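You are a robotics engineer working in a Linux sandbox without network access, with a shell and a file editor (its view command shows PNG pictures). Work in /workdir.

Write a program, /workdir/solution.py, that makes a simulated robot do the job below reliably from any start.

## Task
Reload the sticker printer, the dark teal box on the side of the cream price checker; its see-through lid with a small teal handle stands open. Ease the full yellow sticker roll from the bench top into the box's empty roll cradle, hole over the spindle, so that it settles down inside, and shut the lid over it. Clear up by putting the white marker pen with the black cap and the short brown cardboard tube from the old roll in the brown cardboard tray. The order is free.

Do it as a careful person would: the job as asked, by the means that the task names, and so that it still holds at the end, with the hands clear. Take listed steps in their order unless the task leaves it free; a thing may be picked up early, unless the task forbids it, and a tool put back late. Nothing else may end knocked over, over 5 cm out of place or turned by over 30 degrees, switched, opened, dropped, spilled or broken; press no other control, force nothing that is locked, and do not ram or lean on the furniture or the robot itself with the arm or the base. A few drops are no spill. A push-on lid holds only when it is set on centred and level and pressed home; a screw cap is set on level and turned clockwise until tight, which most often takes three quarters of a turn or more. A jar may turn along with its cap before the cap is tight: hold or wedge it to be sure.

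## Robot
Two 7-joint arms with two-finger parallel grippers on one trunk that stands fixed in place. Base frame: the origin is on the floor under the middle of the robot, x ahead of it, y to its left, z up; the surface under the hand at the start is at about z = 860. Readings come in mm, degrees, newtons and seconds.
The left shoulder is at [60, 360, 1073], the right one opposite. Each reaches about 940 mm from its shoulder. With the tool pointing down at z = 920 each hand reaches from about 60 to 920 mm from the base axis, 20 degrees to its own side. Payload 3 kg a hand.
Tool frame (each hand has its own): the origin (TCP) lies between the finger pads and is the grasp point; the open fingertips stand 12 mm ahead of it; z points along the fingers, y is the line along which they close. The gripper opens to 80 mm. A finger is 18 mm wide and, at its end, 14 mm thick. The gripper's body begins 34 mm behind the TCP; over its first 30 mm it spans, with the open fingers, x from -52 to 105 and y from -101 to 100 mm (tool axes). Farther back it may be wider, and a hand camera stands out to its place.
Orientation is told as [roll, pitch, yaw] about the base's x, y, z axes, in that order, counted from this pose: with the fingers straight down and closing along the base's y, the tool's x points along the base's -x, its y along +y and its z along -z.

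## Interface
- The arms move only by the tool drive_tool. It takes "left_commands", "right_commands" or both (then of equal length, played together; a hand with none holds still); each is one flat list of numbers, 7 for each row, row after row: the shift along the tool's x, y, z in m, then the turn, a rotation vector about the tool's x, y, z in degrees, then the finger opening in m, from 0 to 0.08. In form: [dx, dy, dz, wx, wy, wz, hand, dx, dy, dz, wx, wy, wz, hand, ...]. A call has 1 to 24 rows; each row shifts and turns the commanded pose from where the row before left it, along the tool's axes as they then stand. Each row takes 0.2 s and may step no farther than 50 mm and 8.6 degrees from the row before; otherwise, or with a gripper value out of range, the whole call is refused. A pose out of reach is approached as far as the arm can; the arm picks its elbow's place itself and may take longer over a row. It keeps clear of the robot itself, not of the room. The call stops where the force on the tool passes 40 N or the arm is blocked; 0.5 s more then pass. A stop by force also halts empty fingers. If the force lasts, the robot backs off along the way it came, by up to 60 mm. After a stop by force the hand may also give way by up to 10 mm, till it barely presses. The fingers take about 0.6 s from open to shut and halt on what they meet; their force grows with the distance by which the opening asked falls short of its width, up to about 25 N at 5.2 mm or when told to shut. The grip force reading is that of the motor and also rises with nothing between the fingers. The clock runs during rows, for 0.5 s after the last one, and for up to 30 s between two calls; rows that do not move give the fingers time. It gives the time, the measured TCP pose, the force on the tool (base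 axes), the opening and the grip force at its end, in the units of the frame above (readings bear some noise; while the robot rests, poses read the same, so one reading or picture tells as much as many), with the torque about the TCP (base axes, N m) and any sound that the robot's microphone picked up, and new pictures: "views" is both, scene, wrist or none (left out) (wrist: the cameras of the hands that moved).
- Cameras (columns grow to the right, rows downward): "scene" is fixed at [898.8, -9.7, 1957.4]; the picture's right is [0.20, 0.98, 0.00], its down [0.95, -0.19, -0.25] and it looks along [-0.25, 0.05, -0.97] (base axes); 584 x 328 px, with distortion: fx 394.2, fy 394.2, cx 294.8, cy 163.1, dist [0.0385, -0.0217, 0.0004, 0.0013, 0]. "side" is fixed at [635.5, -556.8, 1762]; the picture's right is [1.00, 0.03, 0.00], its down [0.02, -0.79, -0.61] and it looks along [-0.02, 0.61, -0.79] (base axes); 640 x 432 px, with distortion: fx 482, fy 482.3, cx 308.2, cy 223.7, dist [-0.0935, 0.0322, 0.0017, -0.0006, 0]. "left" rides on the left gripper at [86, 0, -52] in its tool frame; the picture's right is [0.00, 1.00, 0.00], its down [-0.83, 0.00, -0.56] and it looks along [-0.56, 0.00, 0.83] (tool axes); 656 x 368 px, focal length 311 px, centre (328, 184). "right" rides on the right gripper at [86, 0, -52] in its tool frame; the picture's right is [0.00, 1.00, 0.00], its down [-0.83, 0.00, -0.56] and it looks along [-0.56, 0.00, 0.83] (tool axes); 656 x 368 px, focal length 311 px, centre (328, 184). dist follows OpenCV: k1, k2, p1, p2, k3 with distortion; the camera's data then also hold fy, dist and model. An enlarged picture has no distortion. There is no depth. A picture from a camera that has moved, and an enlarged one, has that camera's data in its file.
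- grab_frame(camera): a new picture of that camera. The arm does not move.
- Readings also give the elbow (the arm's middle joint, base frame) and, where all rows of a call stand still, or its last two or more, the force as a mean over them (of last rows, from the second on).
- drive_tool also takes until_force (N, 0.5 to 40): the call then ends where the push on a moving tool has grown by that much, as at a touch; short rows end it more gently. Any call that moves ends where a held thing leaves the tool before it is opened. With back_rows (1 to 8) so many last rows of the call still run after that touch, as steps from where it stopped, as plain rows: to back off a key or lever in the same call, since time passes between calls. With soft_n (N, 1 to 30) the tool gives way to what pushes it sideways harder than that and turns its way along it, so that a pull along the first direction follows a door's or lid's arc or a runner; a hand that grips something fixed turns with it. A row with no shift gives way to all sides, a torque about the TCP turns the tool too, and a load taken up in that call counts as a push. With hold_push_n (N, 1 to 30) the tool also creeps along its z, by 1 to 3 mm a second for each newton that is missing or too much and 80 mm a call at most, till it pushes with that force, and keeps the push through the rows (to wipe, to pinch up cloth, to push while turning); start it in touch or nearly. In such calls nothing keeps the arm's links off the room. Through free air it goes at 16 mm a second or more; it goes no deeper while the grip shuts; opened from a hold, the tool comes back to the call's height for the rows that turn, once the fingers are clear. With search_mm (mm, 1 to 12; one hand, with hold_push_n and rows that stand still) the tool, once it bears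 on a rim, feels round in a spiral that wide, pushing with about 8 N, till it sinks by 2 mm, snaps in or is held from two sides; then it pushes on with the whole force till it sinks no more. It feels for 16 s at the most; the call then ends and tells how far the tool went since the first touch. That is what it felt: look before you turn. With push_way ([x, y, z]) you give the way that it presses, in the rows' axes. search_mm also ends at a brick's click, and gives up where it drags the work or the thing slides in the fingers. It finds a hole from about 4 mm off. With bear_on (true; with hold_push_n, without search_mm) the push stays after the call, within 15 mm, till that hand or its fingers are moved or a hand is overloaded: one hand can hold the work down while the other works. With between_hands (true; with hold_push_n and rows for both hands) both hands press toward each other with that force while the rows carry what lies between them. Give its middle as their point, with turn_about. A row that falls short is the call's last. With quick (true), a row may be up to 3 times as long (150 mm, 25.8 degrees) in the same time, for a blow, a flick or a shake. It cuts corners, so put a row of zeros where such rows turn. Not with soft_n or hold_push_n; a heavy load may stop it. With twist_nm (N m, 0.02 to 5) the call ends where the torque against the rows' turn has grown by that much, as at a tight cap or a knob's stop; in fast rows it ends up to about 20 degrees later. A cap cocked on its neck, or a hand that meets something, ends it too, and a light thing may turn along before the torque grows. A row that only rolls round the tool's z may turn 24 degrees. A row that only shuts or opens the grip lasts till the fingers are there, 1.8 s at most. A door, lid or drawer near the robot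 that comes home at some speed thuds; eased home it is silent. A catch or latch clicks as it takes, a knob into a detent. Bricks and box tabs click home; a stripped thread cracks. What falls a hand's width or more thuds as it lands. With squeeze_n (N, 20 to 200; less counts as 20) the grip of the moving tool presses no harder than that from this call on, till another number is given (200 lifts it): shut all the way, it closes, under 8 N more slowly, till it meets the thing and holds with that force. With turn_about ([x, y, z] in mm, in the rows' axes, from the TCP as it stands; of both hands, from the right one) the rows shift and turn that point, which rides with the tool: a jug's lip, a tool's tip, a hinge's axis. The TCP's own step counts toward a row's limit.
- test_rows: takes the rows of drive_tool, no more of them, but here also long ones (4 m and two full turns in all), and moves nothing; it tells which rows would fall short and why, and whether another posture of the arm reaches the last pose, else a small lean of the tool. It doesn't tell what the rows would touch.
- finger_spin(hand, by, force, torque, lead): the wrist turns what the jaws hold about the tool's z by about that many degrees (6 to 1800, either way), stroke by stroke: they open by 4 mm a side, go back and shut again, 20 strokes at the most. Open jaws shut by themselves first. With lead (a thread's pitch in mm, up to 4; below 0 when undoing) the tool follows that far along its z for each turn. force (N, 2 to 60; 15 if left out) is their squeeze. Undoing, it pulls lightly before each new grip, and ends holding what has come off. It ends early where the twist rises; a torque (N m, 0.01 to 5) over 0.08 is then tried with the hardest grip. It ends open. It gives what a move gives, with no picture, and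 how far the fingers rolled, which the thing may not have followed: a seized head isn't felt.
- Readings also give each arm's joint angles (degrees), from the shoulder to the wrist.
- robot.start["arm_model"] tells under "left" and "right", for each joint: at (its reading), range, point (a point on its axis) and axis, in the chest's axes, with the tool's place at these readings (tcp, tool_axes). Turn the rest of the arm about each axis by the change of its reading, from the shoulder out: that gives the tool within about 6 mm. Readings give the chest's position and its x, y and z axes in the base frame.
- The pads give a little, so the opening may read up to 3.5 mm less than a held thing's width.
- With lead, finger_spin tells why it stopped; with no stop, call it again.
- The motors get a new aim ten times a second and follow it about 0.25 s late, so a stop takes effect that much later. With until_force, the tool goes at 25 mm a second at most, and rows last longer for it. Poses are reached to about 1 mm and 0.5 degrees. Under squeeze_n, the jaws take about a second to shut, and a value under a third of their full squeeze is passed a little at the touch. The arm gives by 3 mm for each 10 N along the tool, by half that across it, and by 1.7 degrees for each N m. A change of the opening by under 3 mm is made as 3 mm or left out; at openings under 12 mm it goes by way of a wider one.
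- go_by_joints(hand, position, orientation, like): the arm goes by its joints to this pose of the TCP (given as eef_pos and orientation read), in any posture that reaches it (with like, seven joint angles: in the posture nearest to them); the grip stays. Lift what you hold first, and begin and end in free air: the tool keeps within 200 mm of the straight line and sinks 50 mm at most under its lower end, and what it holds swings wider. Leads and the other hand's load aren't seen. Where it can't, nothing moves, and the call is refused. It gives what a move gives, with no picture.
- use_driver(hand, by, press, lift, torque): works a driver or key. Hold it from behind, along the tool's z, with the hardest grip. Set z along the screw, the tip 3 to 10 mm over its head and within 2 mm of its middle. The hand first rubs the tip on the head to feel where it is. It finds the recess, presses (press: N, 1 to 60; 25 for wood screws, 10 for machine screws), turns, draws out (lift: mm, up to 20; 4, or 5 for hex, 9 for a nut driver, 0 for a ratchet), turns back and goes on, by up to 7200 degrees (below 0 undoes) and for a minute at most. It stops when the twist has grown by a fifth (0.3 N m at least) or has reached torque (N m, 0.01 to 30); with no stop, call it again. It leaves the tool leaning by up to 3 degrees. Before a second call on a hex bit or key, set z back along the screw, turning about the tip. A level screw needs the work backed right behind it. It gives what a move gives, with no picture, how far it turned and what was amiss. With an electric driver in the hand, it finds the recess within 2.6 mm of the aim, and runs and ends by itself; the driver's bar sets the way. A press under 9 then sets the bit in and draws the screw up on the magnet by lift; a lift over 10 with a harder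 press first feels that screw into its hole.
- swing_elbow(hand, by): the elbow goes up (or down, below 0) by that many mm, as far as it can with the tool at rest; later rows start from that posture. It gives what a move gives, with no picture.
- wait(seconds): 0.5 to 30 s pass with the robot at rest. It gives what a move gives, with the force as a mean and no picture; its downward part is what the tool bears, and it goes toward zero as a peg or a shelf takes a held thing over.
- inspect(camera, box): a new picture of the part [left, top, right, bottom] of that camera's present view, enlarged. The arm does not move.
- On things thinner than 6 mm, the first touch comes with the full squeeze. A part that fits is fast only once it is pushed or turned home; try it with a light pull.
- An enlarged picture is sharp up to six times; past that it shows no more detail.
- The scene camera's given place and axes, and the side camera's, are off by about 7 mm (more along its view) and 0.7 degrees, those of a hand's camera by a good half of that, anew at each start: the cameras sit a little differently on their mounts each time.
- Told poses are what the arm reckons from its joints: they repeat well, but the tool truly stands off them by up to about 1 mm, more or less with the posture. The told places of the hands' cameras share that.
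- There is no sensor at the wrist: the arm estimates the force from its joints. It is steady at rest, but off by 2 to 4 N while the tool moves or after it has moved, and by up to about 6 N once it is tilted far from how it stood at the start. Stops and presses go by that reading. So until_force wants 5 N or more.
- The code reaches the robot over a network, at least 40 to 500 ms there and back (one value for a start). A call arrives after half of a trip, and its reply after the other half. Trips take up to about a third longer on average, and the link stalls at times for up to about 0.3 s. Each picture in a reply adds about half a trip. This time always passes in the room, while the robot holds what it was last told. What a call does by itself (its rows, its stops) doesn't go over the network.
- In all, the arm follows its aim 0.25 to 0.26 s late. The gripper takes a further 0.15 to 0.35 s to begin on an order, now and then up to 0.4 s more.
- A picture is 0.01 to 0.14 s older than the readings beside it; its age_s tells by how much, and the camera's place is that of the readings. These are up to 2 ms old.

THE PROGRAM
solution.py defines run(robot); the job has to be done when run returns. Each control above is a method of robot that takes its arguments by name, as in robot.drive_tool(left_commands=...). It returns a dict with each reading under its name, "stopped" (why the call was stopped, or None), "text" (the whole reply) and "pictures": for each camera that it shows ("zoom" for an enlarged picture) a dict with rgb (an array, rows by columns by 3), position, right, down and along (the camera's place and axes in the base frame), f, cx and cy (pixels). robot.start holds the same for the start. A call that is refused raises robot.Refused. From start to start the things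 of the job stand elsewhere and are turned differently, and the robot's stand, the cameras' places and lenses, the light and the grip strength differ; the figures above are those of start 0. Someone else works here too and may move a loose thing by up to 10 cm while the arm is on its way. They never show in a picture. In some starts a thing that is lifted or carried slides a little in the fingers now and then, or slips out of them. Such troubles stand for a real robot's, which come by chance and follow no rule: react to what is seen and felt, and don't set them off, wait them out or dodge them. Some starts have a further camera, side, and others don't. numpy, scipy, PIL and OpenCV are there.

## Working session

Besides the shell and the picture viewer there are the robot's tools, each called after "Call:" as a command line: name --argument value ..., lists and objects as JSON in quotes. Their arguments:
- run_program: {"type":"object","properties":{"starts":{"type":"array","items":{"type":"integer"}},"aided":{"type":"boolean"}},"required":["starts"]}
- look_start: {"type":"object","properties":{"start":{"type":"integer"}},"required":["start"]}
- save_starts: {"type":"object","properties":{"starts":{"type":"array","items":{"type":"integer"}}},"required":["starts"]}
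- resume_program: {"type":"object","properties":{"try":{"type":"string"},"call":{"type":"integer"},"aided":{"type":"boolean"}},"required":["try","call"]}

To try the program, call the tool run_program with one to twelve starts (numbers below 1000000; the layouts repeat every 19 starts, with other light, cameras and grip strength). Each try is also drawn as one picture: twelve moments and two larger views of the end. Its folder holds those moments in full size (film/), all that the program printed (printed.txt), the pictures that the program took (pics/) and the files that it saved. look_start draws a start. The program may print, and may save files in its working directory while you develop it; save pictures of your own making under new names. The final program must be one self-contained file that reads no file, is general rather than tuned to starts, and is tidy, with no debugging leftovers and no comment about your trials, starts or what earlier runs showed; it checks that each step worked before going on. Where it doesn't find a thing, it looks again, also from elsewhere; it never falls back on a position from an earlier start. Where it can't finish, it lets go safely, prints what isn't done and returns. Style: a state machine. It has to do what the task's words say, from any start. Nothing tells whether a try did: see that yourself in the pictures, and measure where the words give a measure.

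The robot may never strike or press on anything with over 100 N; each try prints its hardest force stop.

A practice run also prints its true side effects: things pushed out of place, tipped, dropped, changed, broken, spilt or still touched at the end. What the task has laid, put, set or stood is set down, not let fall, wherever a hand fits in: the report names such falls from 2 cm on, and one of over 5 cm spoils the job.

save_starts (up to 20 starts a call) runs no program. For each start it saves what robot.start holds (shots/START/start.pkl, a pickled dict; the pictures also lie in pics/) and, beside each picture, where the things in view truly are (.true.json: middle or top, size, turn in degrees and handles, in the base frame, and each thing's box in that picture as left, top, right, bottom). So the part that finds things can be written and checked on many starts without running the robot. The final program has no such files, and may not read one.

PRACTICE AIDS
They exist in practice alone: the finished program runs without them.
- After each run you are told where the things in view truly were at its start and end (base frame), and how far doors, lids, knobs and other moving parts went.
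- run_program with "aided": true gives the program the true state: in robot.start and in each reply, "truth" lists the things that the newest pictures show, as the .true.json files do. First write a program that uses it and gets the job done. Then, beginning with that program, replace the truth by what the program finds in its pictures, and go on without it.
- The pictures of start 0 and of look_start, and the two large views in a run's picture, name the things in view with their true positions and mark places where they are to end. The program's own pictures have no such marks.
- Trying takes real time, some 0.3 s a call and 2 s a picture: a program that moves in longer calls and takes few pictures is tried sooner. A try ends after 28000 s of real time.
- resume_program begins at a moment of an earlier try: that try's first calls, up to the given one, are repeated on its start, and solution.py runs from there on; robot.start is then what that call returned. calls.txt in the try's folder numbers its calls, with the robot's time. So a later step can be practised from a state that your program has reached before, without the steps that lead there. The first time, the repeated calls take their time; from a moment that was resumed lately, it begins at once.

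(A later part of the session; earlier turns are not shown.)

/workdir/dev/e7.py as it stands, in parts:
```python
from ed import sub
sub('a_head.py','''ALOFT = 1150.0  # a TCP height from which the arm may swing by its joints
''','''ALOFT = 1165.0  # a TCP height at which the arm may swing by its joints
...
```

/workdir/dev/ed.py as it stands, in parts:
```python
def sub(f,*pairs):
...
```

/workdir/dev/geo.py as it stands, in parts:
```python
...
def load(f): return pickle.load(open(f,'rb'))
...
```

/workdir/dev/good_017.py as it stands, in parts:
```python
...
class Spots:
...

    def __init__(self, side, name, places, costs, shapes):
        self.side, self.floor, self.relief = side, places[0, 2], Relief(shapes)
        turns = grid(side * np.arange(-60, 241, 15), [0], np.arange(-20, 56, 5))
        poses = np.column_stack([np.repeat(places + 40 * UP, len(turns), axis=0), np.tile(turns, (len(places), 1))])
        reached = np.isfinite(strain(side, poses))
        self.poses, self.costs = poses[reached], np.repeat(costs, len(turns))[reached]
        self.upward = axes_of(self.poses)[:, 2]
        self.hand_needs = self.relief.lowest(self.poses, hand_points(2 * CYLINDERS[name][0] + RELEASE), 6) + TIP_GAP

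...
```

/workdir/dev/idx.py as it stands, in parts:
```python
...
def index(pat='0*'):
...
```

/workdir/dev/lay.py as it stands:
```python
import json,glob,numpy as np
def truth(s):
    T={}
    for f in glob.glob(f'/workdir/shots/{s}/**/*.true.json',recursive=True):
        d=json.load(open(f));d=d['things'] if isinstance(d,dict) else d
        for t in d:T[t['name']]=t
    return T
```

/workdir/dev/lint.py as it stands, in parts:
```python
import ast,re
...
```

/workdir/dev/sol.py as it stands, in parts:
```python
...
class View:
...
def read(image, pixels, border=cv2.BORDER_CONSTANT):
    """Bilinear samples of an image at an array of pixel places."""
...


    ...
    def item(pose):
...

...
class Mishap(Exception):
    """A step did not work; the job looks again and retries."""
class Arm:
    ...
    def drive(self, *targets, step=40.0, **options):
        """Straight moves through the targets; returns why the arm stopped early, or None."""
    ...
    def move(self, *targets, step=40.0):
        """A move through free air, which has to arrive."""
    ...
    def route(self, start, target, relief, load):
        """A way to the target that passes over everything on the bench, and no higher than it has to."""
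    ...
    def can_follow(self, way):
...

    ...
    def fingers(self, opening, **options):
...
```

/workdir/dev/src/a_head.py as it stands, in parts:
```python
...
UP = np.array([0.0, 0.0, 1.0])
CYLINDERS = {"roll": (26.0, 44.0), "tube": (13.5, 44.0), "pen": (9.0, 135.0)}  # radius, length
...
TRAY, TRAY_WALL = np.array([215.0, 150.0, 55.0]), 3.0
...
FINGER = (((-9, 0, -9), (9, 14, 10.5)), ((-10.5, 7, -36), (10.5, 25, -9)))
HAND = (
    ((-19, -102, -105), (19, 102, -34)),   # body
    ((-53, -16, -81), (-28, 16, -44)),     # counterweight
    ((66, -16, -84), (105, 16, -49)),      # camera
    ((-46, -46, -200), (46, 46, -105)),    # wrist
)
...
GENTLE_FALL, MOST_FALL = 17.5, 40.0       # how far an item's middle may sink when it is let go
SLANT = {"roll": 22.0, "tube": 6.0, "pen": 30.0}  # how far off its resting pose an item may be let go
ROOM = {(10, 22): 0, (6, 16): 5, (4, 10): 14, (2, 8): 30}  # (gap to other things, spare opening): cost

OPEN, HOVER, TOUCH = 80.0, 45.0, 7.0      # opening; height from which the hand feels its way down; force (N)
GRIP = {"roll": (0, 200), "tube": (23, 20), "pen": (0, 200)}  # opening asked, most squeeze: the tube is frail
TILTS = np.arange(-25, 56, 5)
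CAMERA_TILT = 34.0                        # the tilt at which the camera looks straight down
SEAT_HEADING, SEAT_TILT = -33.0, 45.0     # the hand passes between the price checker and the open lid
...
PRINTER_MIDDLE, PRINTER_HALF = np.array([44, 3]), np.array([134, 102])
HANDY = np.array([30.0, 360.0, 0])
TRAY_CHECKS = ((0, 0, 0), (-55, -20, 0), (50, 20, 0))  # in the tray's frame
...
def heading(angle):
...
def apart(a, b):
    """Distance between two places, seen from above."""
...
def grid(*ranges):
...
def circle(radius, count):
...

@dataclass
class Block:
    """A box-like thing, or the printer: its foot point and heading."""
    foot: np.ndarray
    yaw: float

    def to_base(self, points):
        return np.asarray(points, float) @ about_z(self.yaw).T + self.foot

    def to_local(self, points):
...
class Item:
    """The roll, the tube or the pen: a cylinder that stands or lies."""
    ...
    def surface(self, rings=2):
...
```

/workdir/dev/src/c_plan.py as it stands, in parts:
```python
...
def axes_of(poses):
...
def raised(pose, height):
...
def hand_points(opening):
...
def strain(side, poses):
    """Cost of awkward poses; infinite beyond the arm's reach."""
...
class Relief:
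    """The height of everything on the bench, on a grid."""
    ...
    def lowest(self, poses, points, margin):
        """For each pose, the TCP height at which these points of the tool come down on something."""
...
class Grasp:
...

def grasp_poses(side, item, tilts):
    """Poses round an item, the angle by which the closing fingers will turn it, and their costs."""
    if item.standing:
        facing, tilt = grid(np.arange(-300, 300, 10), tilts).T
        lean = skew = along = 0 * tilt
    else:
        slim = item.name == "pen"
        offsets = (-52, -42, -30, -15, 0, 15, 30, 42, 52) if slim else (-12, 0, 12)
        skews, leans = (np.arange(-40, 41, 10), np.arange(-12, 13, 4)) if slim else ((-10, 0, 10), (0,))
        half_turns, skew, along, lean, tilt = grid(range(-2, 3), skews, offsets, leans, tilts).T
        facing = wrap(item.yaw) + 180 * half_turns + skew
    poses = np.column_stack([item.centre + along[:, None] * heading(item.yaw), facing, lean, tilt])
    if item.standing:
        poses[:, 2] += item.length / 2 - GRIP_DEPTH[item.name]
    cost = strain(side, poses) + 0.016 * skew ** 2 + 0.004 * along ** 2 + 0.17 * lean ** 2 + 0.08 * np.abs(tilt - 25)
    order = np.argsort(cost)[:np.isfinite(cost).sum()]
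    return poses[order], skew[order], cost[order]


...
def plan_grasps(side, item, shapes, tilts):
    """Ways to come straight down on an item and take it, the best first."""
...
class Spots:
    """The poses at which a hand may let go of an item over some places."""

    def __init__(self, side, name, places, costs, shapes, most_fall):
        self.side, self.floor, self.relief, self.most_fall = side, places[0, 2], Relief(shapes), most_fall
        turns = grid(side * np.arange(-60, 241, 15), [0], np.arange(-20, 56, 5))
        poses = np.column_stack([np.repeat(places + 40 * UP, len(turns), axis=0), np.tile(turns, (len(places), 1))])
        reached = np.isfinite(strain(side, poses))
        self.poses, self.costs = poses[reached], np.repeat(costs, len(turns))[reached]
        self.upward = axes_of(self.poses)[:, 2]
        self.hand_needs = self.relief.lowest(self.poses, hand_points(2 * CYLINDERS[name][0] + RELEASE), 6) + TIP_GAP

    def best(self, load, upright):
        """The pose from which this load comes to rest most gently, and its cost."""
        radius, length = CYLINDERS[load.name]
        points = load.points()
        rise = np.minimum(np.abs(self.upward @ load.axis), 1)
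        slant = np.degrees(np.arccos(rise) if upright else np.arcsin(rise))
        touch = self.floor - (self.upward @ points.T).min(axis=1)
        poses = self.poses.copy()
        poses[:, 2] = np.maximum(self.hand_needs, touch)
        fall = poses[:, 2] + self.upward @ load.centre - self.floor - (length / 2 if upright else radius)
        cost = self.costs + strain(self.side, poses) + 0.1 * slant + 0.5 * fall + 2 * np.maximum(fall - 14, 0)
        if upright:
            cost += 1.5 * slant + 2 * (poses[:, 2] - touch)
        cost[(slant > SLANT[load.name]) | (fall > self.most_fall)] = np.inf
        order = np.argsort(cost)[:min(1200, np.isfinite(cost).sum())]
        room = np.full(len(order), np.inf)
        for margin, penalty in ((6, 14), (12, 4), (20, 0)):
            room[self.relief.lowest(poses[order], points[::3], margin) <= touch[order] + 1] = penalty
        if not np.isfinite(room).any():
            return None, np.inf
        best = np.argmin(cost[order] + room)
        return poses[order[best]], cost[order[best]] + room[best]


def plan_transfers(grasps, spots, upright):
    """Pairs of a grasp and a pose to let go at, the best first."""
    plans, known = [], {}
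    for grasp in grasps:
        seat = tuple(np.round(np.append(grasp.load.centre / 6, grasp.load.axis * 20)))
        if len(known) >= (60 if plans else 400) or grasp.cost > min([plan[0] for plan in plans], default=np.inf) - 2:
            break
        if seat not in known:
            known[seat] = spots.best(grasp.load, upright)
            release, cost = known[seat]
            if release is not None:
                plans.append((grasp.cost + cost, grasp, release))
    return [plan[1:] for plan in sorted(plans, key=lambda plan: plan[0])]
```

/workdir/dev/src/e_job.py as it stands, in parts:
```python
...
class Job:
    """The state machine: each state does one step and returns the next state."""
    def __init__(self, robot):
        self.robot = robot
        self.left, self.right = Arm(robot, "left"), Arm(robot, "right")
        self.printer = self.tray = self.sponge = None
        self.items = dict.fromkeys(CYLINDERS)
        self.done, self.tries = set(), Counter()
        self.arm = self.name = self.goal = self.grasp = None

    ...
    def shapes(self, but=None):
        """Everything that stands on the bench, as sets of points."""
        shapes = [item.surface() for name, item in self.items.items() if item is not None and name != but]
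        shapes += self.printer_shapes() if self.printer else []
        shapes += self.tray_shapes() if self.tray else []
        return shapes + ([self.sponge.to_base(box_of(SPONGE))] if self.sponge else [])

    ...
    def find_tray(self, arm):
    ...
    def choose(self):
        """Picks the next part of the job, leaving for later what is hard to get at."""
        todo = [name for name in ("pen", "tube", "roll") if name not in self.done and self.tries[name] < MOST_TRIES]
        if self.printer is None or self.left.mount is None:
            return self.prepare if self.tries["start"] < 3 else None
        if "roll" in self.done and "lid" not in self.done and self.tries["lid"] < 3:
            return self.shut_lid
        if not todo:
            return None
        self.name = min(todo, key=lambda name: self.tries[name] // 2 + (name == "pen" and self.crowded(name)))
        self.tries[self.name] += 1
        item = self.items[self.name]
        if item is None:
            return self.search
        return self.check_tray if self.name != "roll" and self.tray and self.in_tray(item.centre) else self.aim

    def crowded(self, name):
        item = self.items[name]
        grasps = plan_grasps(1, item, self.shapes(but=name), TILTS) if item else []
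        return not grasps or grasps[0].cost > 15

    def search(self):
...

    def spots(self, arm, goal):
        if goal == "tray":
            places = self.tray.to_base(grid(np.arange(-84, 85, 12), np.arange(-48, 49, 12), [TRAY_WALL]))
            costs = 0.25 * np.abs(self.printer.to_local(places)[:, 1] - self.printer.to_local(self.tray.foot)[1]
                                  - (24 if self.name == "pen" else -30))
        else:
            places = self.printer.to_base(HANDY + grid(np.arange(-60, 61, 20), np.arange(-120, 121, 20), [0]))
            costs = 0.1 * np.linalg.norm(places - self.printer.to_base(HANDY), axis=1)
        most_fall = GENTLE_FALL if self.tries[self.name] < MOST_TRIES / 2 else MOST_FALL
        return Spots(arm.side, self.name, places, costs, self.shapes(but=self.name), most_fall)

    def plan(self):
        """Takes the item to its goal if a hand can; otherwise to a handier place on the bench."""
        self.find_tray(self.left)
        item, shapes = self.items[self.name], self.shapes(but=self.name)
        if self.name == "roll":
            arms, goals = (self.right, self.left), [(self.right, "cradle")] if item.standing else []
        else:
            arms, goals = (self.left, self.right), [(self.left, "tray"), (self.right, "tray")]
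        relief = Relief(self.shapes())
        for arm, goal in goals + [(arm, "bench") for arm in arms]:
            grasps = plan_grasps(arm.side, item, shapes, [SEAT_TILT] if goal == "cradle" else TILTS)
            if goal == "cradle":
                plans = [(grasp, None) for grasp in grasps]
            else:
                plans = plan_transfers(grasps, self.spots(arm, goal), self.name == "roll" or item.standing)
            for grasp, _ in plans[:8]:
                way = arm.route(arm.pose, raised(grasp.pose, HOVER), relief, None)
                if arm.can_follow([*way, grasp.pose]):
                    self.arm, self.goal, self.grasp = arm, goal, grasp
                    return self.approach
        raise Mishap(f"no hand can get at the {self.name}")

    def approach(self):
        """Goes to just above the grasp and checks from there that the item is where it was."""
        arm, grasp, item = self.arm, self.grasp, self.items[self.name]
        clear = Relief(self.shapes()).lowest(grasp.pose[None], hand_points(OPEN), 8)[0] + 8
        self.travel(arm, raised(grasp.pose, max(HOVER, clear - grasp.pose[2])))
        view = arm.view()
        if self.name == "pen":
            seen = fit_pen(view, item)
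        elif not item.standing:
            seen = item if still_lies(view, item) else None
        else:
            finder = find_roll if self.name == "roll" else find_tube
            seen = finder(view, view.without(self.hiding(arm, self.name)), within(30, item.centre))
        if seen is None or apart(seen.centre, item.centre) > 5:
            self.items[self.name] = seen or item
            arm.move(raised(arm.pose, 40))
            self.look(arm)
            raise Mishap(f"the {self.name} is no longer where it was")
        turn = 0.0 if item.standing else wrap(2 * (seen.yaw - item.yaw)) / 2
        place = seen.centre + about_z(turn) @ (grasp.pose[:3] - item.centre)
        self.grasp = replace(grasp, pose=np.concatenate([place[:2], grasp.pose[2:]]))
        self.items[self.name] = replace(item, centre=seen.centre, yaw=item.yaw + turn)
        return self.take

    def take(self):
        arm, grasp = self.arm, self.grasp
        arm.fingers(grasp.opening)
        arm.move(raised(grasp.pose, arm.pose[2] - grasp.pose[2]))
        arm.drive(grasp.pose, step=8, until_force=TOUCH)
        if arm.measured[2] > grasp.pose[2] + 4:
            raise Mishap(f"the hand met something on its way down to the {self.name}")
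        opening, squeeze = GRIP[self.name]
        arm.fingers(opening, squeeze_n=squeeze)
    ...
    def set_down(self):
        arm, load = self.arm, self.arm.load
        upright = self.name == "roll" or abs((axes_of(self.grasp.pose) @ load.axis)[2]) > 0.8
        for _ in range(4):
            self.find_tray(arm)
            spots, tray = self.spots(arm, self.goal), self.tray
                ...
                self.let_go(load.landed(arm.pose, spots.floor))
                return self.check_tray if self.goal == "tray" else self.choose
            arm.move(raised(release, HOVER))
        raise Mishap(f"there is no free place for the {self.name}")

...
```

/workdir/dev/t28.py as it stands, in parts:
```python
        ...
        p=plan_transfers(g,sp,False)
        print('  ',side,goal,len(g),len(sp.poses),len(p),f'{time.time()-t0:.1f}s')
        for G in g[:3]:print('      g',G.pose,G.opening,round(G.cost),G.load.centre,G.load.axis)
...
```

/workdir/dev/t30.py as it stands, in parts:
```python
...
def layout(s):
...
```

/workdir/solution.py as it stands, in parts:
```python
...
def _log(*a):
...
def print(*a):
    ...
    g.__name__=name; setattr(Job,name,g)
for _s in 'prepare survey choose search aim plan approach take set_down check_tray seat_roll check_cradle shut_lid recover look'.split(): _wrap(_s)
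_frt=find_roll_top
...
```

```bash
cd /workdir/dev && sed -n '/^def pen_contrasts/,/^def find_block/p' src/b_vision.py | head -120; sed -n '/^class View/,/^def /p' src/b_vision.py
```

```text
def pen_contrasts(view, centres, yaws):
    """For each pen pose, the steps in brightness between its cap, barrel and plug and what is beside them."""
    radius, length = CYLINDERS["pen"]
    tip, neck, foot = length / 2, length / 2 - PEN_CAP, PEN_PLUG - length / 2
    axis = np.column_stack([np.cos(np.radians(yaws)), np.sin(np.radians(yaws)), 0 * yaws])
    aside = np.cross(axis, view.origin - centres)
    aside /= np.linalg.norm(aside, axis=1, keepdims=True)
    frames = np.stack([axis, aside, np.cross(aside, axis)], axis=1)

    def patch(along, across):
        local = [(a, b, np.sqrt(max(radius ** 2 - b ** 2, 0))) for a in along for b in across]
        return known_mean(view.sample(view.light, centres[:, None] + np.array(local) @ frames))

    def weakest(steps):
        return np.fmin.reduce(steps)

    on_cap, on_barrel = np.linspace(neck + 4, tip - 5, 5), np.linspace(foot + 4, neck - 4, 6)
    inner, outer = (3.5 - radius, radius - 3.5), (-radius - 3, radius + 3)
    cap, barrel = patch(on_cap, inner), patch(on_barrel, inner)
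    return np.column_stack([
        barrel - cap,
        patch(on_cap, outer) - cap,
        barrel - patch(on_barrel, outer),
        weakest([patch((neck - 4,), (side,)) - patch((neck + 4,), (side,)) for side in inner]),
        weakest([patch((foot + 4,), (side,)) - patch((foot - 4,), (side,)) for side in inner]),
    ])


def pen_likeness(view, centres, yaws):
    contrasts = np.nan_to_num(pen_contrasts(view, centres, yaws))
    return np.clip(contrasts, 0, 1).sum(axis=1) * (contrasts > PEN_CONTRASTS / 2)[:, :3].all(axis=1)


def fit_pen(view, pen):
    """The pen close to this pose, or None; one of its ends may be out of sight."""
    def moved(shifts):
        along, front, rear = shifts
        centre = pen.centre + about_z(pen.yaw) @ [along, (2 * front + rear) / 3, 0]
        return Item("pen", centre, pen.yaw + np.degrees((front - rear) / (0.6 * pen.length)))

    def contrasts(shifts):
        trial = moved(shifts)
        return pen_contrasts(view, trial.centre[None], np.array([trial.yaw]))[0]

    weights = np.isfinite(contrasts(np.zeros(3))) * np.array([1, 1, 2, 1, 1])
    best, _ = climb(lambda shifts: np.nan_to_num(contrasts(shifts)) @ weights, np.zeros(3), (3, 4, 4), 4)
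    found = contrasts(best)
    if np.isnan(found[2]) or np.isnan(found[3:]).all() or (found < PEN_CONTRASTS).any():
        return None
    return moved(best)


def find_pen(view, known, where, floor=BENCH):
    """The pen, by its black cap, white barrel and black plug; its yaw points to the cap."""
    radius, length = CYLINDERS["pen"]
    dark = (view.light < -0.5) & (view.brown < 0.5) & (view.green < 0.5)
    caps = view.seeds(dark * known, floor + radius, 4.0, where)
    if not len(caps):
        return None
    darker = (known_mean(view.sample(view.light, caps[:, None] + circle(20, 12)))
              - known_mean(view.sample(view.light, caps[:, None] + circle(3, 4))))
    caps = caps[np.argsort(-np.nan_to_num(darker))[:600]]
    turns = np.arange(0, 360, 5.0)
    centres = (caps[:, None] - (length - PEN_CAP) / 2 * circle(1.0, len(turns))).reshape(-1, 3)
    yaws = np.tile(turns, len(caps))
    score, pens = pen_likeness(view, centres, yaws), []
    for _ in range(8):
        best = score.argmax()
        if score[best] > 0:
            pens.append(fit_pen(view, Item("pen", centres[best], yaws[best])))
        score[(np.linalg.norm(centres - centres[best], axis=1) < 8) & (np.abs(wrap(yaws - yaws[best])) < 12)] = 0
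    return max((pen for pen in pens if pen is not None and where(pen.centre)), default=None,
               key=lambda pen: pen_likeness(view, pen.centre[None], np.array([pen.yaw]))[0])
class View:
    """A hand camera's picture with its geometry and its colours relative to the bench."""

    def __init__(self, picture, mount, gap):
        told = np.array([picture[key] for key in ("right", "down", "along")], float)
        self.origin = np.asarray(picture["position"], float) + mount.shift @ told
        self.axes = about_z(mount.twist).T @ told
        self.focal = picture["f"]
        self.middle = np.array([picture["cx"], picture["cy"]]) - 0.5
        rgb = cv2.GaussianBlur(np.asarray(picture["rgb"], np.float32), (0, 0), 0.8)
        self.rgb = (rgb / mount.grey + 0.04).astype(np.float32)
        self.light = np.log(self.rgb.mean(axis=2))
        self.red = np.log(self.rgb[..., 0] / self.rgb[..., 1])
        self.blue = np.log(self.rgb[..., 2] / self.rgb[..., 1])
        self.clear = np.ones(self.light.shape, np.float32)
        for (low, high), side in itertools.product(FINGER, (1, -1)):
            finger = (corners(low, high) + [0, gap / 2, 0]) * [1, side, 1]
            self.clear *= 1 - self.fill(self.pixels(mount.from_tool(finger)), 3)

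    @property
    def yellow(self):
        return ramp(-self.blue - 1.5 * self.red, 0.25, 0.45) * ramp(self.red, -0.2, -0.1)

    @property
    def brown(self):
        return ramp(self.red, 0.06, 0.14) * ramp(-self.blue, 0.08, 0.18) * (1 - self.yellow)

    @property
    def green(self):
        return ramp(-self.red, 0.2, 0.32) * ramp(-self.blue, 0.03, 0.12)

    @property
    def crimson(self):
        return ramp(self.red, 0.28, 0.42) * ramp(self.blue + 0.5 * self.red, 0.0, 0.1)

    def pixels(self, seen):
        return self.middle + self.focal * seen[..., :2] / np.maximum(seen[..., 2:], 1.0)

    def project(self, points):
        return self.pixels((points - self.origin) @ self.axes.T)

    def on_plane(self, pixels, height):
        flat = (np.asarray(pixels, float) - self.middle) / self.focal
        rays = flat @ self.axes[:2] + self.axes[2]
        return self.origin + rays * (height - self.origin[2]) / np.minimum(rays[..., 2:], -1e-3)

    def fill(self, pixels, grow=0):
        """Mask of the pixels' convex hull."""
        mask = np.zeros(self.light.shape, np.uint8)
        cv2.fillConvexPoly(mask, cv2.convexHull(np.clip(pixels, -3000, 3000).round().astype(np.int32)), 1)
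        return cv2.dilate(mask, np.ones((2 * grow + 1,) * 2, np.uint8))

    def without(self, shapes):
        """Mask of the pixels that show neither a finger nor one of these convex shapes."""
        mask = self.clear.copy()
        for shape in shapes:
            if ((shape - self.origin) @ self.axes[2]).min() > 5:
                mask *= 1 - self.fill(self.project(shape), 2)
        return mask

    def sample(self, image, points):
        """The image where the points show; NaN outside it and behind the fingers."""
        pixels = self.project(points)
        values = read(image, pixels)
        values[read(self.clear, pixels) < 0.99] = np.nan
        return values

    def shows(self, points, known):
        """Share of the points that fall on the mask of usable pixels."""
        return float(read(known, self.project(points)).mean())

    def blobs(self, mask, height, smallest, largest):
        """Centres, on a level plane, of the mask's patches whose area there (mm2) is in range."""
        count, _, stats, middles = cv2.connectedComponentsWithStats((mask > 0.5).astype(np.uint8))
        found = []
        for label in sorted(range(1, count), key=lambda k: -stats[k, cv2.CC_STAT_AREA])[:40]:
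            centre, right, below = self.on_plane(middles[label] + [[0, 0], [1, 0], [0, 1]], height)
            area = stats[label, cv2.CC_STAT_AREA] * np.linalg.norm(np.cross(right - centre, below - centre))
            if smallest <= area <= largest:
                found.append(centre)
        return found

    def seeds(self, mask, height, spacing, where):
        """Evenly spaced places on a level plane that the mask shows and `where` accepts."""
        places = self.on_plane(np.argwhere(mask * self.clear > 0.5)[:, ::-1], height)
        places = places[where(places)]
        cells = np.round(places[:, :2] / spacing).astype(np.int64) @ [100000, 1]
        return places[np.unique(cells, return_index=True)[1]]


def read(image, pixels, border=cv2.BORDER_CONSTANT):
```

```bash
cd /workdir/dev && cat ed.py && python3 - <<'E'
from ed import sub
sub('src/c_plan.py','offsets = (-52, -42, -30, -15, 0, 15, 30, 42, 52) if slim','offsets = (-60, -52, -42, -30, -15, 0, 15, 30, 42, 52, 60) if slim')
E
cat >> src/c_plan.py <<'E'


def plan_drags(side, pen, shapes, goal):
    """Ways to draw the pen over the bench towards a place, with the parted fingertips bearing on its top."""
    relief, hand = Relief(shapes), hand_points(STRADDLE)
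    poses = grasp_poses(side, pen, TILTS, np.arange(-20, 21, 5))[0]
    edges = FINGER[0][1] * np.column_stack([-np.sign(poses[:, 5]), 0 * poses[:, 5], np.ones(len(poses))])
    poses[:, :3] += np.sqrt(pen.radius ** 2 - STRADDLE ** 2 / 4) * UP - np.einsum("nij,nj->ni", axes_of(poses), edges)
    for margin in (8, 3):
        starts = poses[relief.lowest(poses, hand, margin) < poses[:, 2] - 3]
        for shift in sorted(circle(DRAG, 24), key=lambda shift: apart(pen.centre + shift, goal))[:14]:
            steps = np.linspace(0.2, 1, 9)[:, None] * np.append(shift, [0, 0, 0])
            if (relief.lowest(steps, pen.surface(20) * [1, -1, -1], 2) > 1).any():
                continue
            drags = [(start, start + steps[-1]) for start in starts[:200]
                     if np.isfinite(strain(side, start + steps[-1]))
                     and (relief.lowest(start + steps, hand, margin) < start[2] - 3).all()]
            if drags:
                return drags
    return []
E
```

```text
def sub(f,*pairs):
    p=f'/workdir/dev/src/{f}' if not f.startswith('/') else f;s=open(p).read()
    for a,b in zip(pairs[::2],pairs[1::2]):
        assert s.count(a)==1,(s.count(a),a)
        s=s.replace(a,b)
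    open(p,'w').write(s)Traceback (most recent call last):
  File "<stdin>", line 2, in <module>
  File "/workdir/dev/ed.py", line 2, in sub
    p=f'/workdir/dev/src/{f}' if not f.startswith('/') else f;s=open(p).read()
                                                                ~~~~^^^
FileNotFoundError: [Errno 2] No such file or directory: '/workdir/dev/src/src/c_plan.py'
```

```bash
cd /workdir/dev && python3 - <<'E'
from ed import sub
sub('c_plan.py','offsets = (-52, -42, -30, -15, 0, 15, 30, 42, 52) if slim','offsets = (-60, -52, -42, -30, -15, 0, 15, 30, 42, 52, 60) if slim',
 'def grasp_poses(side, item, tilts):','def grasp_poses(side, item, tilts, leans=range(-12, 13, 4)):',
 'skews, leans = (np.arange(-40, 41, 10), np.arange(-12, 13, 4)) if slim','skews, leans = (range(-40, 41, 10), leans) if slim',
 'TILTS, np.arange(-20, 21, 5))[0]','TILTS, range(-20, 21, 5))[0]')
sub('a_head.py','TILTS = np.arange(-25, 56, 5)\n','STRADDLE, DRAG, DRAG_PUSH = 12.0, 80.0, 6.0  # to draw the pen along: opening, distance, force (N)\nTILTS = np.arange(-25, 56, 5)\n')
E
cat > t31.py <<'E'
from t30 import *
L=[(3,1007.9,251.9,-18),(3,1028.2,289,-7),(3,1028.1,242.4,-40),(10,1015.1,230.3,-22),(10,1013.8,240.8,-7),(10,1013.2,250.6,-44),(12,979,297,58),(16,957.3,215.8,12),(18,1040.1,330.6,0),(18,987,262.4,3),(18,978.5,295.9,11),(18,1000.1,295.2,-1),(1,882.6,256.9,7),(18,971.3,257.3,-17),(0,900,236,0),(0,782,150,90),(0,775,150,80),(0,900,64,0),(0,700,-108,0)]
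for s,x,y,yaw in L:
    j=layout(s);j.items['roll']=j.items['tube']=None;pen=j.items['pen']=Item('pen',np.array([x,y,869.]),yaw)
    print(s,x,y,yaw,end=': ');t0=time.time()
    for rep in range(4):
        sh=j.shapes(but='pen')
        g=plan_grasps(1,pen,sh,TILTS) or plan_grasps(-1,pen,sh,TILTS)
        if g: print('grasp',round(g[0].cost),g[0].pose.round(),end=' ');break
        goal=j.printer.to_base(HANDY)
        d=plan_drags(1,pen,sh,goal) or plan_drags(-1,pen,sh,goal)
        if not d: print('NONE',end=' ');break
        a,b=d[0];print('drag',a.round(),(b-a)[:2].round(),end=' ');pen=replace(pen,centre=pen.centre+(b-a)[:3])
    print(f'{time.time()-t0:.1f}s',flush=True)
E
python3 t31.py
```

```text
3 1007.9 251.9 -18: drag [952. 275. 889.   2. -20.  35.] [-77.  21.] grasp 36 [881. 289. 881. -18. -12.  20.] 0.8s
3 1028.2 289 -7: NONE 0.4s
3 1028.1 242.4 -40: NONE 0.4s
10 1015.1 230.3 -22: drag [959. 256. 889. -12. -15.  45.] [-80.   0.] grasp 22 [879. 253. 876. -22.   0.  50.] 0.7s
10 1013.8 240.8 -7: drag [954. 253. 889.  -7. -20.  45.] [-77. -21.] grasp 44 [895. 225. 880.   3. -12.  15.] 0.8s
10 1013.2 250.6 -44: NONE 0.4s
12 979 297 58: NONE 0.4s
16 957.3 215.8 12: drag [932. 214. 888.   2. -20.  25.] [-80.   0.] grasp 64 [892. 219. 881.  -8. -12.  20.] 1.6s
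18 1040.1 330.6 0: NONE 0.4s
18 987 262.4 3: drag [938. 264. 888.  -7. -20.  30.] [-80.   0.] drag [882. 266. 887.  33. -10.  10.] [-80.   0.] grasp 15 [767. 259. 875.   3.   0.  20.] 2.9s
18 978.5 295.9 11: grasp 82 [920. 284. 881.  31. -12.  20.] 0.2s
18 1000.1 295.2 -1: grasp 84 [940. 296. 882. -21. -12.  35.] 0.2s
1 882.6 256.9 7: grasp 21 [823. 250. 875.  -3.   0.  25.] 0.9s
18 971.3 257.3 -17: grasp 81 [914. 275. 881.   3. -12.  20.] 0.2s
0 900 236 0: NONE 1.5s
0 782 150 90: NONE 2.6s
0 775 150 80: drag [760.  91. 889.  40. -15.  55.] [-57.  57.] grasp 15 [726. 248. 874.  90.   0. -15.] 4.3s
0 900 64 0: NONE 1.1s
0 700 -108 0: drag [ 634. -102.  887.  140.    5.    5.] [40. 69.] grasp 1 [740. -39. 875.   0.   0.  25.] 5.9s
```

```bash
cd /workdir/dev && python3 - <<'E'
from ed import sub
import re
s=open('src/c_plan.py').read()
s=s[:s.index('def plan_drags')]+'''def plan_drags(side, pen, shapes, goal):
    """Ways to draw the pen lengthwise towards a place, fingertips on its top, and the shift that each makes."""
    relief, hand = Relief(shapes), hand_points(STRADDLE)
    poses = grasp_poses(side, pen, TILTS[1::2], HOLDS["drag"])[0]
    edges = FINGER[0][1] * np.column_stack([-np.sign(poses[:, 5]), 0 * poses[:, 5], np.ones(len(poses))])
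    poses[:, :3] += np.sqrt(pen.radius ** 2 - STRADDLE ** 2 / 4) * UP - np.einsum("nij,nj->ni", axes_of(poses), edges)
    shifts = [DRAG * heading(pen.yaw + turn) for turn in grid((0, 180), (-20, -10, 0, 10, 20)).sum(axis=1)]
    for margin in (8, 3):
        starts = poses[relief.lowest(poses, hand, margin) < poses[:, 2] - 3][:200]
        for shift in sorted(shifts, key=lambda shift: apart(pen.centre + shift, goal))[:5]:
            steps = np.linspace(0.2, 1, 9)[:, None] * np.append(shift, [0, 0, 0])
            if (relief.lowest(steps, pen.surface(20) @ axes_of(steps[0]), 0) > 1).any():
                continue
            drags = [(Grasp(start, STRADDLE, None, 0), steps[-1]) for start in starts
                     if np.isfinite(strain(side, start + steps[-1]))
                     and (relief.lowest(start + steps, hand, margin) < start[2] - 3).all()]
            if drags:
                return drags
    return []
'''
open('src/c_plan.py','w').write(s)
sub('c_plan.py','def grasp_poses(side, item, tilts, leans=range(-12, 13, 4)):','def grasp_poses(side, item, tilts, holds):',
'''        slim = item.name == "pen"
        offsets = (-52, -42, -30, -15, 0, 15, 30, 42, 52) if slim else (-12, 0, 12)
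'''.replace('(-52, -42, -30, -15, 0, 15, 30, 42, 52)','(-60, -52, -42, -30, -15, 0, 15, 30, 42, 52, 60)')+'''        skews, leans = (range(-40, 41, 10), leans) if slim else ((-10, 0, 10), (0,))
        half_turns, skew, along, lean, tilt = grid(range(-2, 3), skews, offsets, leans, tilts).T
''','''        half_turns, skew, along, lean, tilt = grid(range(-2, 3), *holds, tilts).T
''','grasp_poses(side, item, tilts)\n    widths','grasp_poses(side, item, tilts, HOLDS[item.name])\n    widths')
sub('a_head.py','STRADDLE, DRAG, DRAG_PUSH = 12.0, 80.0, 6.0  # to draw the pen along: opening, distance, force (N)\n','STRADDLE, DRAG = 12.0, 80.0               # to draw the pen along: the opening and the distance\n',
'''ROOM = {''','''HOLDS = {  # on a lying item: the hand's skews against it, places along it and the hand's leans
    "roll": ((-10, 0, 10), (-12, 0, 12), (0,)),
    "tube": ((-10, 0, 10), (-12, 0, 12), (0,)),
    "pen": (range(-40, 41, 10), (-60, -52, -42, -30, -15, 0, 15, 30, 42, 52, 60), range(-12, 13, 4)),
    "drag": (range(-90, 90, 15), (-60, -45, -25, 0, 25, 45, 60), range(-20, 21, 5)),
}
ROOM = {''',
'HANDY = np.array([30.0, 360.0, 0])','HANDY, OPEN_BENCH = np.array([30.0, 360.0, 0]), np.array([0.0, 480.0, 0])')
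E
sed -i 's/goal=j.printer.to_base(HANDY)/goal=j.printer.to_base(OPEN_BENCH)/; s/a,b=d\[0\];/a=d[0][0].pose;b=a+d[0][1];/' t31.py; python3 t31.py
```

```text
3 1007.9 251.9 -18: drag [951. 275. 889.  -3. -20.  40.] [-79.  11.] grasp 41 [872. 282. 880. -18. -12.  15.] 0.9s
3 1028.2 289 -7: NONE 0.4s
3 1028.1 242.4 -40: NONE 0.2s
10 1015.1 230.3 -22: drag [959. 257. 889.   8. -20.  40.] [-80.   3.] grasp 19 [880. 256. 878. -22.  -4.  45.] 0.6s
10 1013.8 240.8 -7: drag [955. 252. 889.  -7. -15.  40.] [-80.  -4.] grasp 26 [874. 244. 878. -17.  -4.  50.] 0.7s
10 1013.2 250.6 -44: NONE 0.3s
12 979 297 58: NONE 0.3s
16 957.3 215.8 12: drag [936. 215. 888.  -3. -20.  30.] [-79.  11.] grasp 32 [878. 227. 880.   2. -12.  15.] 1.3s
18 1040.1 330.6 0: NONE 0.3s
18 987 262.4 3: drag [931. 263. 888. -12. -20.  30.] [-79.  10.] grasp 45 [878. 271. 880.  -7. -12.  15.] 1.0s
18 978.5 295.9 11: grasp 82 [920. 284. 881.  31. -12.  20.] 0.2s
18 1000.1 295.2 -1: grasp 84 [940. 296. 882. -21. -12.  35.] 0.1s
1 882.6 256.9 7: grasp 21 [823. 250. 875.  -3.   0.  25.] 0.8s
18 971.3 257.3 -17: grasp 81 [914. 275. 881.   3. -12.  20.] 0.2s
0 900 236 0: NONE 1.1s
0 782 150 90: NONE 2.4s
0 775 150 80: NONE 2.4s
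0 900 64 0: NONE 0.7s
0 700 -108 0: drag [ 743. -112.  889.   75.   -5.  -20.] [-75.  27.] grasp 13 [573. -81. 875. -10.   0.  25.] 5.7s
```

```bash
cd /workdir/dev && cat > t32.py <<'E'
from t30 import *
for s,x,y,yaw in((0,775,150,80),(0,778,150,90),(0,900,240,0),(0,900,60,0)):
    j=layout(s);j.items['roll']=j.items['tube']=None;pen=j.items['pen']=Item('pen',np.array([x,y,869.]),yaw)
    relief, hand = Relief(j.shapes(but='pen')), hand_points(STRADDLE)
    poses = grasp_poses(1, pen, TILTS[1::2], HOLDS["drag"])[0]
    edges = FINGER[0][1] * np.column_stack([-np.sign(poses[:, 5]), 0 * poses[:, 5], np.ones(len(poses))])
    poses[:, :3] += np.sqrt(pen.radius ** 2 - STRADDLE ** 2 / 4) * UP - np.einsum("nij,nj->ni", axes_of(poses), edges)
    room=poses[:,2]-relief.lowest(poses,hand,3)
    print(x,y,len(poses),(room>3).sum(),(room>1).sum());o=np.argsort(-room)[:4];print(np.column_stack([poses[o],room[o]]))
print(HAND,TILTS[1::2])
E
python3 t32.py
```

```text
775 150 6761 714 765
[[771.6  91.5 887.6   5.    0.   10.   15.7]
 [771.6  91.5 887.6 185.    0.  -10.   15.7]
 [760.2 105.1 887.6   5.    0.  -10.   15.7]
 [769.7 105.9 889.3   5.    0.   30.   15.7]]
778 150 6607 14 46
[[778.  195.  886.2 180.    0.    0.    3.7]
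 [778.  175.  886.2 180.    0.    0.    3.7]
 [778.   90.  886.2 180.    0.    0.    3.7]
 [778.  125.  886.2   0.    0.    0.    3.7]]
900 240 2299 1 2
[[840.  240.  886.2  90.    0.    0.    3.7]
 [840.  247.  887.6  90.    0.   10.    1.3]
 [839.1 240.  886.2  90.   -5.    0.   -0.6]
 [854.1 240.  886.2  90.   -5.    0.   -1.2]]
900 60 827 0 0
[[853.8  52.4 887.2 105.  -15.  -10.   -0.1]
 [852.9  52.1 886.9 105.  -20.  -10.   -1.2]
 [838.8  52.4 887.2 105.  -15.  -10.   -3.1]
 [839.8  52.7 887.4 105.  -10.  -10.   -3.7]]
(((-19, -102, -105), (19, 102, -34)), ((-53, -16, -81), (-28, 16, -44)), ((66, -16, -84), (105, 16, -49)), ((-46, -46, -200), (46, 46, -105))) [-20 -10   0  10  20  30  40  50]
```

```bash
cd /workdir/dev && python3 - <<'E'
from ed import sub
s=open('src/e_job.py').read()
a=s.index('    def spots(self, arm, goal):');b=s.index('    def approach(self):')
s=s[:a]+'''    def spots(self, arm, goal):
        if goal == "tray":
            places = self.tray.to_base(grid(np.arange(-84, 85, 12), np.arange(-48, 49, 12), [TRAY_WALL]))
            costs = 0.25 * np.abs(self.printer.to_local(places)[:, 1] - self.printer.to_local(self.tray.foot)[1]
                                  - (24 if self.name == "pen" else -30))
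        else:
            places = self.printer.to_base(HANDY + grid(np.arange(-60, 61, 20), np.arange(-120, 121, 20), [0]))
            costs = 0.1 * np.linalg.norm(places - self.printer.to_base(HANDY), axis=1)
        return Spots(arm.side, self.name, places, costs, self.shapes(but=[self.name]), self.most_fall)

    def ways(self, item):
        """The arm, goal and grasps of each way to deal with an item, the most direct and gentle first."""
        shapes = self.shapes(but=[item.name])
        arms = (self.right, self.left) if item.name == "roll" else (self.left, self.right)
        if item.name == "roll" and item.standing:
            yield self.right, "cradle", plan_grasps(-1, item, shapes, [SEAT_TILT])
        grasps = lru_cache()(lambda arm: plan_grasps(arm.side, item, shapes, TILTS))
        relaid = self.relaid is not None and apart(self.relaid, item.centre) < 20
        for self.most_fall in (GENTLE_FALL, MOST_FALL):
            goals = ["bench"] if item.name == "roll" else ["tray"] if relaid else ["tray", "bench"]
            for goal, arm in itertools.product(goals, arms):
                plans = plan_transfers(grasps(arm), self.spots(arm, goal), item.name == "roll" or item.standing)
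                yield arm, goal, [grasp for grasp, _ in plans]
        for arm in arms if item.name == "pen" else ():
            self.shift, drags = plan_drags(arm.side, item, shapes, self.printer.to_base(OPEN_BENCH))
            yield arm, "drag", drags

    def plan(self):
        """Takes the item to its goal if a hand can; otherwise to a handier place on the bench."""
        self.find_tray(self.left)
        relief = Relief(self.shapes())
        for arm, goal, grasps in self.ways(self.items[self.name]):
            for grasp in grasps[:8]:
                way = arm.route(arm.pose, raised(grasp.pose, HOVER), relief, None)
                if arm.can_follow([*way, grasp.pose]):
                    self.arm, self.goal, self.grasp = arm, goal, grasp
                    return self.approach
        raise Mishap(f"no hand can get at the {self.name}")

'''+s[b:]
open('src/e_job.py','w').write(s)
E
grep -n "but=" src/*.py; grep -n "release" src/c_plan.py
```

```text
src/e_job.py:42:    def shapes(self, but=None):
src/e_job.py:170:        grasps = plan_grasps(1, item, self.shapes(but=name), TILTS) if item else []
src/e_job.py:205:        return Spots(arm.side, self.name, places, costs, self.shapes(but=[self.name]), self.most_fall)
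src/e_job.py:209:        shapes = self.shapes(but=[item.name])
208:            release, cost = known[seat]
209:            if release is not None:
210:                plans.append((grasp.cost + cost, grasp, release))
```

```bash
cd /workdir/dev && python3 - <<'E'
from ed import sub
s=open('src/e_job.py').read()
a=s.index('    def ways(self, item):');b=s.index('    def approach(self):')
s=s[:a]+'''    def ways(self, item):
        """Ways to deal with an item, as arm, goal and grasp: to its place, else to a handier one on the bench."""
        shapes, harsh = self.shapes(but=[item.name]), []
        if item.name == "roll":
            arms, goals = (self.right, self.left), ["bench"]
            if item.standing:
                yield from ((self.right, "cradle", grasp) for grasp in plan_grasps(-1, item, shapes, [SEAT_TILT])[:8])
        else:
            handy = self.relaid is not None and apart(self.relaid, item.centre) < 20
            arms, goals = (self.left, self.right), ["tray"] if handy else ["tray", "bench"]
        for goal, arm in itertools.product(goals, arms):
            grasps = plan_grasps(arm.side, item, shapes, TILTS)
            for cost, grasp in plan_transfers(grasps, self.spots(arm, goal), item.name == "roll" or item.standing)[:8]:
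                if cost < HARSH:
                    yield arm, goal, grasp
                else:
                    harsh.append((arm, goal, grasp))
        yield from harsh
        if item.name == "pen":
            for arm in arms:
                drags = plan_drags(arm.side, item, shapes, self.printer.to_base(OPEN_BENCH))
                yield from ((arm, "drag", drag) for drag in drags[:8])

    def plan(self):
        """Takes the first way that the arm can follow."""
        self.find_tray(self.left)
        relief = Relief(self.shapes())
        for arm, goal, grasp in self.ways(self.items[self.name]):
            if arm.can_follow([*arm.route(arm.pose, raised(grasp.pose, HOVER), relief, None), grasp.pose]):
                self.arm, self.goal, self.grasp = arm, goal, grasp
                return self.approach
        raise Mishap(f"no hand can get at the {self.name}")

'''+s[b:]
open('src/e_job.py','w').write(s)
sub('e_job.py',
'self.shapes(but=[self.name]), self.most_fall)','self.shapes(but=[self.name]))',
'def shapes(self, but=None):','def shapes(self, but=()):',
'if item is not None and name != but]','if item is not None and name not in but]',
'self.arm = self.name = self.goal = self.grasp = None','self.arm = self.name = self.goal = self.grasp = self.relaid = None',
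'(name == "pen" and self.crowded(name)))','(name == "pen" and self.pen_is_crowded()))',
'''    def crowded(self, name):
        item = self.items[name]
        grasps = plan_grasps(1, item, self.shapes(but=name), TILTS) if item else []
        return not grasps or grasps[0].cost > 15
''','''    def pen_is_crowded(self):
        """Whether the roll or the tube is in the way of a good grasp of the pen."""
        def cost(shapes):
            return min((grasp.cost for grasp in plan_grasps(1, pen, shapes, TILTS)), default=np.inf)

        pen = self.items["pen"]
        return pen is not None and cost(self.shapes(but=["pen"])) > cost(self.shapes(but=CYLINDERS)) + 10
''',
'''        return self.take

    def take(self):
        arm, grasp = self.arm, self.grasp
        arm.fingers(grasp.opening)
        arm.move(raised(grasp.pose, arm.pose[2] - grasp.pose[2]))
        arm.drive(grasp.pose, step=8, until_force=TOUCH)
        if arm.measured[2] > grasp.pose[2] + 4:
            raise Mishap(f"the hand met something on its way down to the {self.name}")
        opening,''','''        return self.drag if self.goal == "drag" else self.take

    def descend(self, beyond):
        """Feels the way down to the grasp, or this far beyond it; returns whether the hand touched something."""
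        arm, pose = self.arm, self.grasp.pose
        arm.fingers(self.grasp.opening)
        arm.move(raised(pose, arm.pose[2] - pose[2]))
        touched = arm.drive(raised(pose, -beyond), step=8, until_force=TOUCH)
        if arm.measured[2] > pose[2] + 4 + beyond:
            raise Mishap(f"the hand met something on its way down to the {self.name}")
        return bool(touched)

    def drag(self):
        """Draws the pen out of a place where the fingers can't get round it."""
        arm, pen = self.arm, self.items["pen"]
        if not self.descend(3):
            raise Mishap("the fingertips missed the pen")
        start = raised(arm.pose, -1.5)
        arm.drive(start)
        arm.drive(start + self.grasp.shift, step=8, until_force=2 * TOUCH)
        self.items["pen"] = replace(pen, centre=pen.centre + (arm.pose - start)[:3] * [1, 1, 0])
        arm.move(raised(arm.pose, HOVER), step=15)
        arm.fingers(OPEN)
        return self.choose

    def take(self):
        arm, grasp = self.arm, self.grasp
        self.descend(0)
        opening,''',
'''                return self.check_tray if self.goal == "tray" else self.choose
''','''                if self.goal == "tray":
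                    return self.check_tray
                self.relaid = self.items[self.name].centre
                return self.choose
''')
sub('c_plan.py',
'def __init__(self, side, name, places, costs, shapes, most_fall):\n        self.side, self.floor, self.relief, self.most_fall = side, places[0, 2], Relief(shapes), most_fall',
'def __init__(self, side, name, places, costs, shapes):\n        self.side, self.floor, self.relief = side, places[0, 2], Relief(shapes)',
'''        cost[(slant > SLANT[load.name]) | (fall > self.most_fall)] = np.inf
''','''        cost[fall > GENTLE_FALL] += HARSH
        cost[(slant > SLANT[load.name]) | (fall > MOST_FALL)] = np.inf
''',
'''    """Pairs of a grasp and a pose to let go at, the best first."""
    plans, known = [], {}
    for grasp in grasps:
        seat = tuple(np.round(np.append(grasp.load.centre / 6, grasp.load.axis * 20)))
        if len(known) >= (60 if plans else 400) or grasp.cost > min([plan[0] for plan in plans], default=np.inf) - 2:
            break
        if seat not in known:
            known[seat] = spots.best(grasp.load, upright)
            release, cost = known[seat]
            if release is not None:
                plans.append((grasp.cost + cost, grasp, release))
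    return [plan[1:] for plan in sorted(plans, key=lambda plan: plan[0])]
''','''    """The grasps from which the item can be let go at one of the spots, with the whole cost, the best first."""
    plans, seats = [], set()
    for grasp in grasps:
        best = min((cost for cost, _ in plans), default=np.inf)
        if len(seats) >= (60 if best < HARSH else 400) or grasp.cost > best - 2:
            break
        seat = tuple(np.round(np.append(grasp.load.centre / 6, grasp.load.axis * 20)))
        if seat not in seats:
            seats.add(seat)
            release, cost = spots.best(grasp.load, upright)
            if release is not None:
                plans.append((grasp.cost + cost, grasp))
    return sorted(plans, key=lambda plan: plan[0])
''',
'''    """Ways to draw the pen lengthwise towards a place, fingertips on its top, and the shift that each makes."""''',
'''    """Ways to draw the pen lengthwise towards a place, with the parted fingertips bearing on its top."""''',
'drags = [(Grasp(start, STRADDLE, None, 0), steps[-1]) for start in starts','drags = [Drag(start, STRADDLE, steps[-1]) for start in starts',
'''def grasp_poses(''','''@dataclass
class Drag:
    pose: np.ndarray
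    opening: float
    shift: np.ndarray


def grasp_poses(''')
sub('a_head.py','''SLANT = {''','''HARSH = 1000.0                            # the cost of more than a gentle fall
SLANT = {''')
E
sed -i "s/shapes(but='pen')/shapes(but=['pen'])/g" t30.py t31.py t32.py t28.py
sed -i 's/a=d\[0\]\[0\].pose;b=a+d\[0\]\[1\];/a=d[0].pose;b=a+d[0].shift;/' t31.py
sed -i "s/ take set_down/ take drag set_down/" dbg.txt
cat > inj2.txt <<'E'

# ---- practice only: drag the pen once before taking it
_ways=Job.ways;_D=[]
def ways(self,item):
    if item.name=='pen' and not _D:
        _D.append(1);k=int(self.robot.start['left_eef_pos'][0])%3
        keep=HOLDS['drag']
        HOLDS['drag']=[((0,15),(-60,60),(-20,20)),((-90,75),(-45,45),(0,)),((30,-30,45),(-60,60),(-10,10))][k]
        for d in plan_drags(1,item,self.shapes(but=['pen']),self.printer.to_base(OPEN_BENCH))[:8]: yield self.left,'drag',d
        HOLDS['drag']=keep
    yield from _ways(self,item)
Job.ways=ways
_ch=Job.choose
def choose(self):
    return None if 'pen' in self.done else _ch(self)
Job.choose=choose
_dr=Job.drag
def drag(self):
    r=_dr(self);_log('  expect',self.items['pen']);return r
Job.drag=drag
E
python3 mk.py dbg inj2 && python3 lint.py
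python3 -c "
import pickle
for s in range(19): print(s,int(pickle.load(open(f'/workdir/shots/{s}/start.pkl','rb'))['left_eef_pos'][0])%3,end='; ')"
```

```text
0 0; 1 2; 2 2; 3 0; 4 1; 5 0; 6 2; 7 2; 8 2; 9 0; 10 1; 11 1; 12 2; 13 1; 14 2; 15 0; 16 2; 17 2; 18 0; 
```

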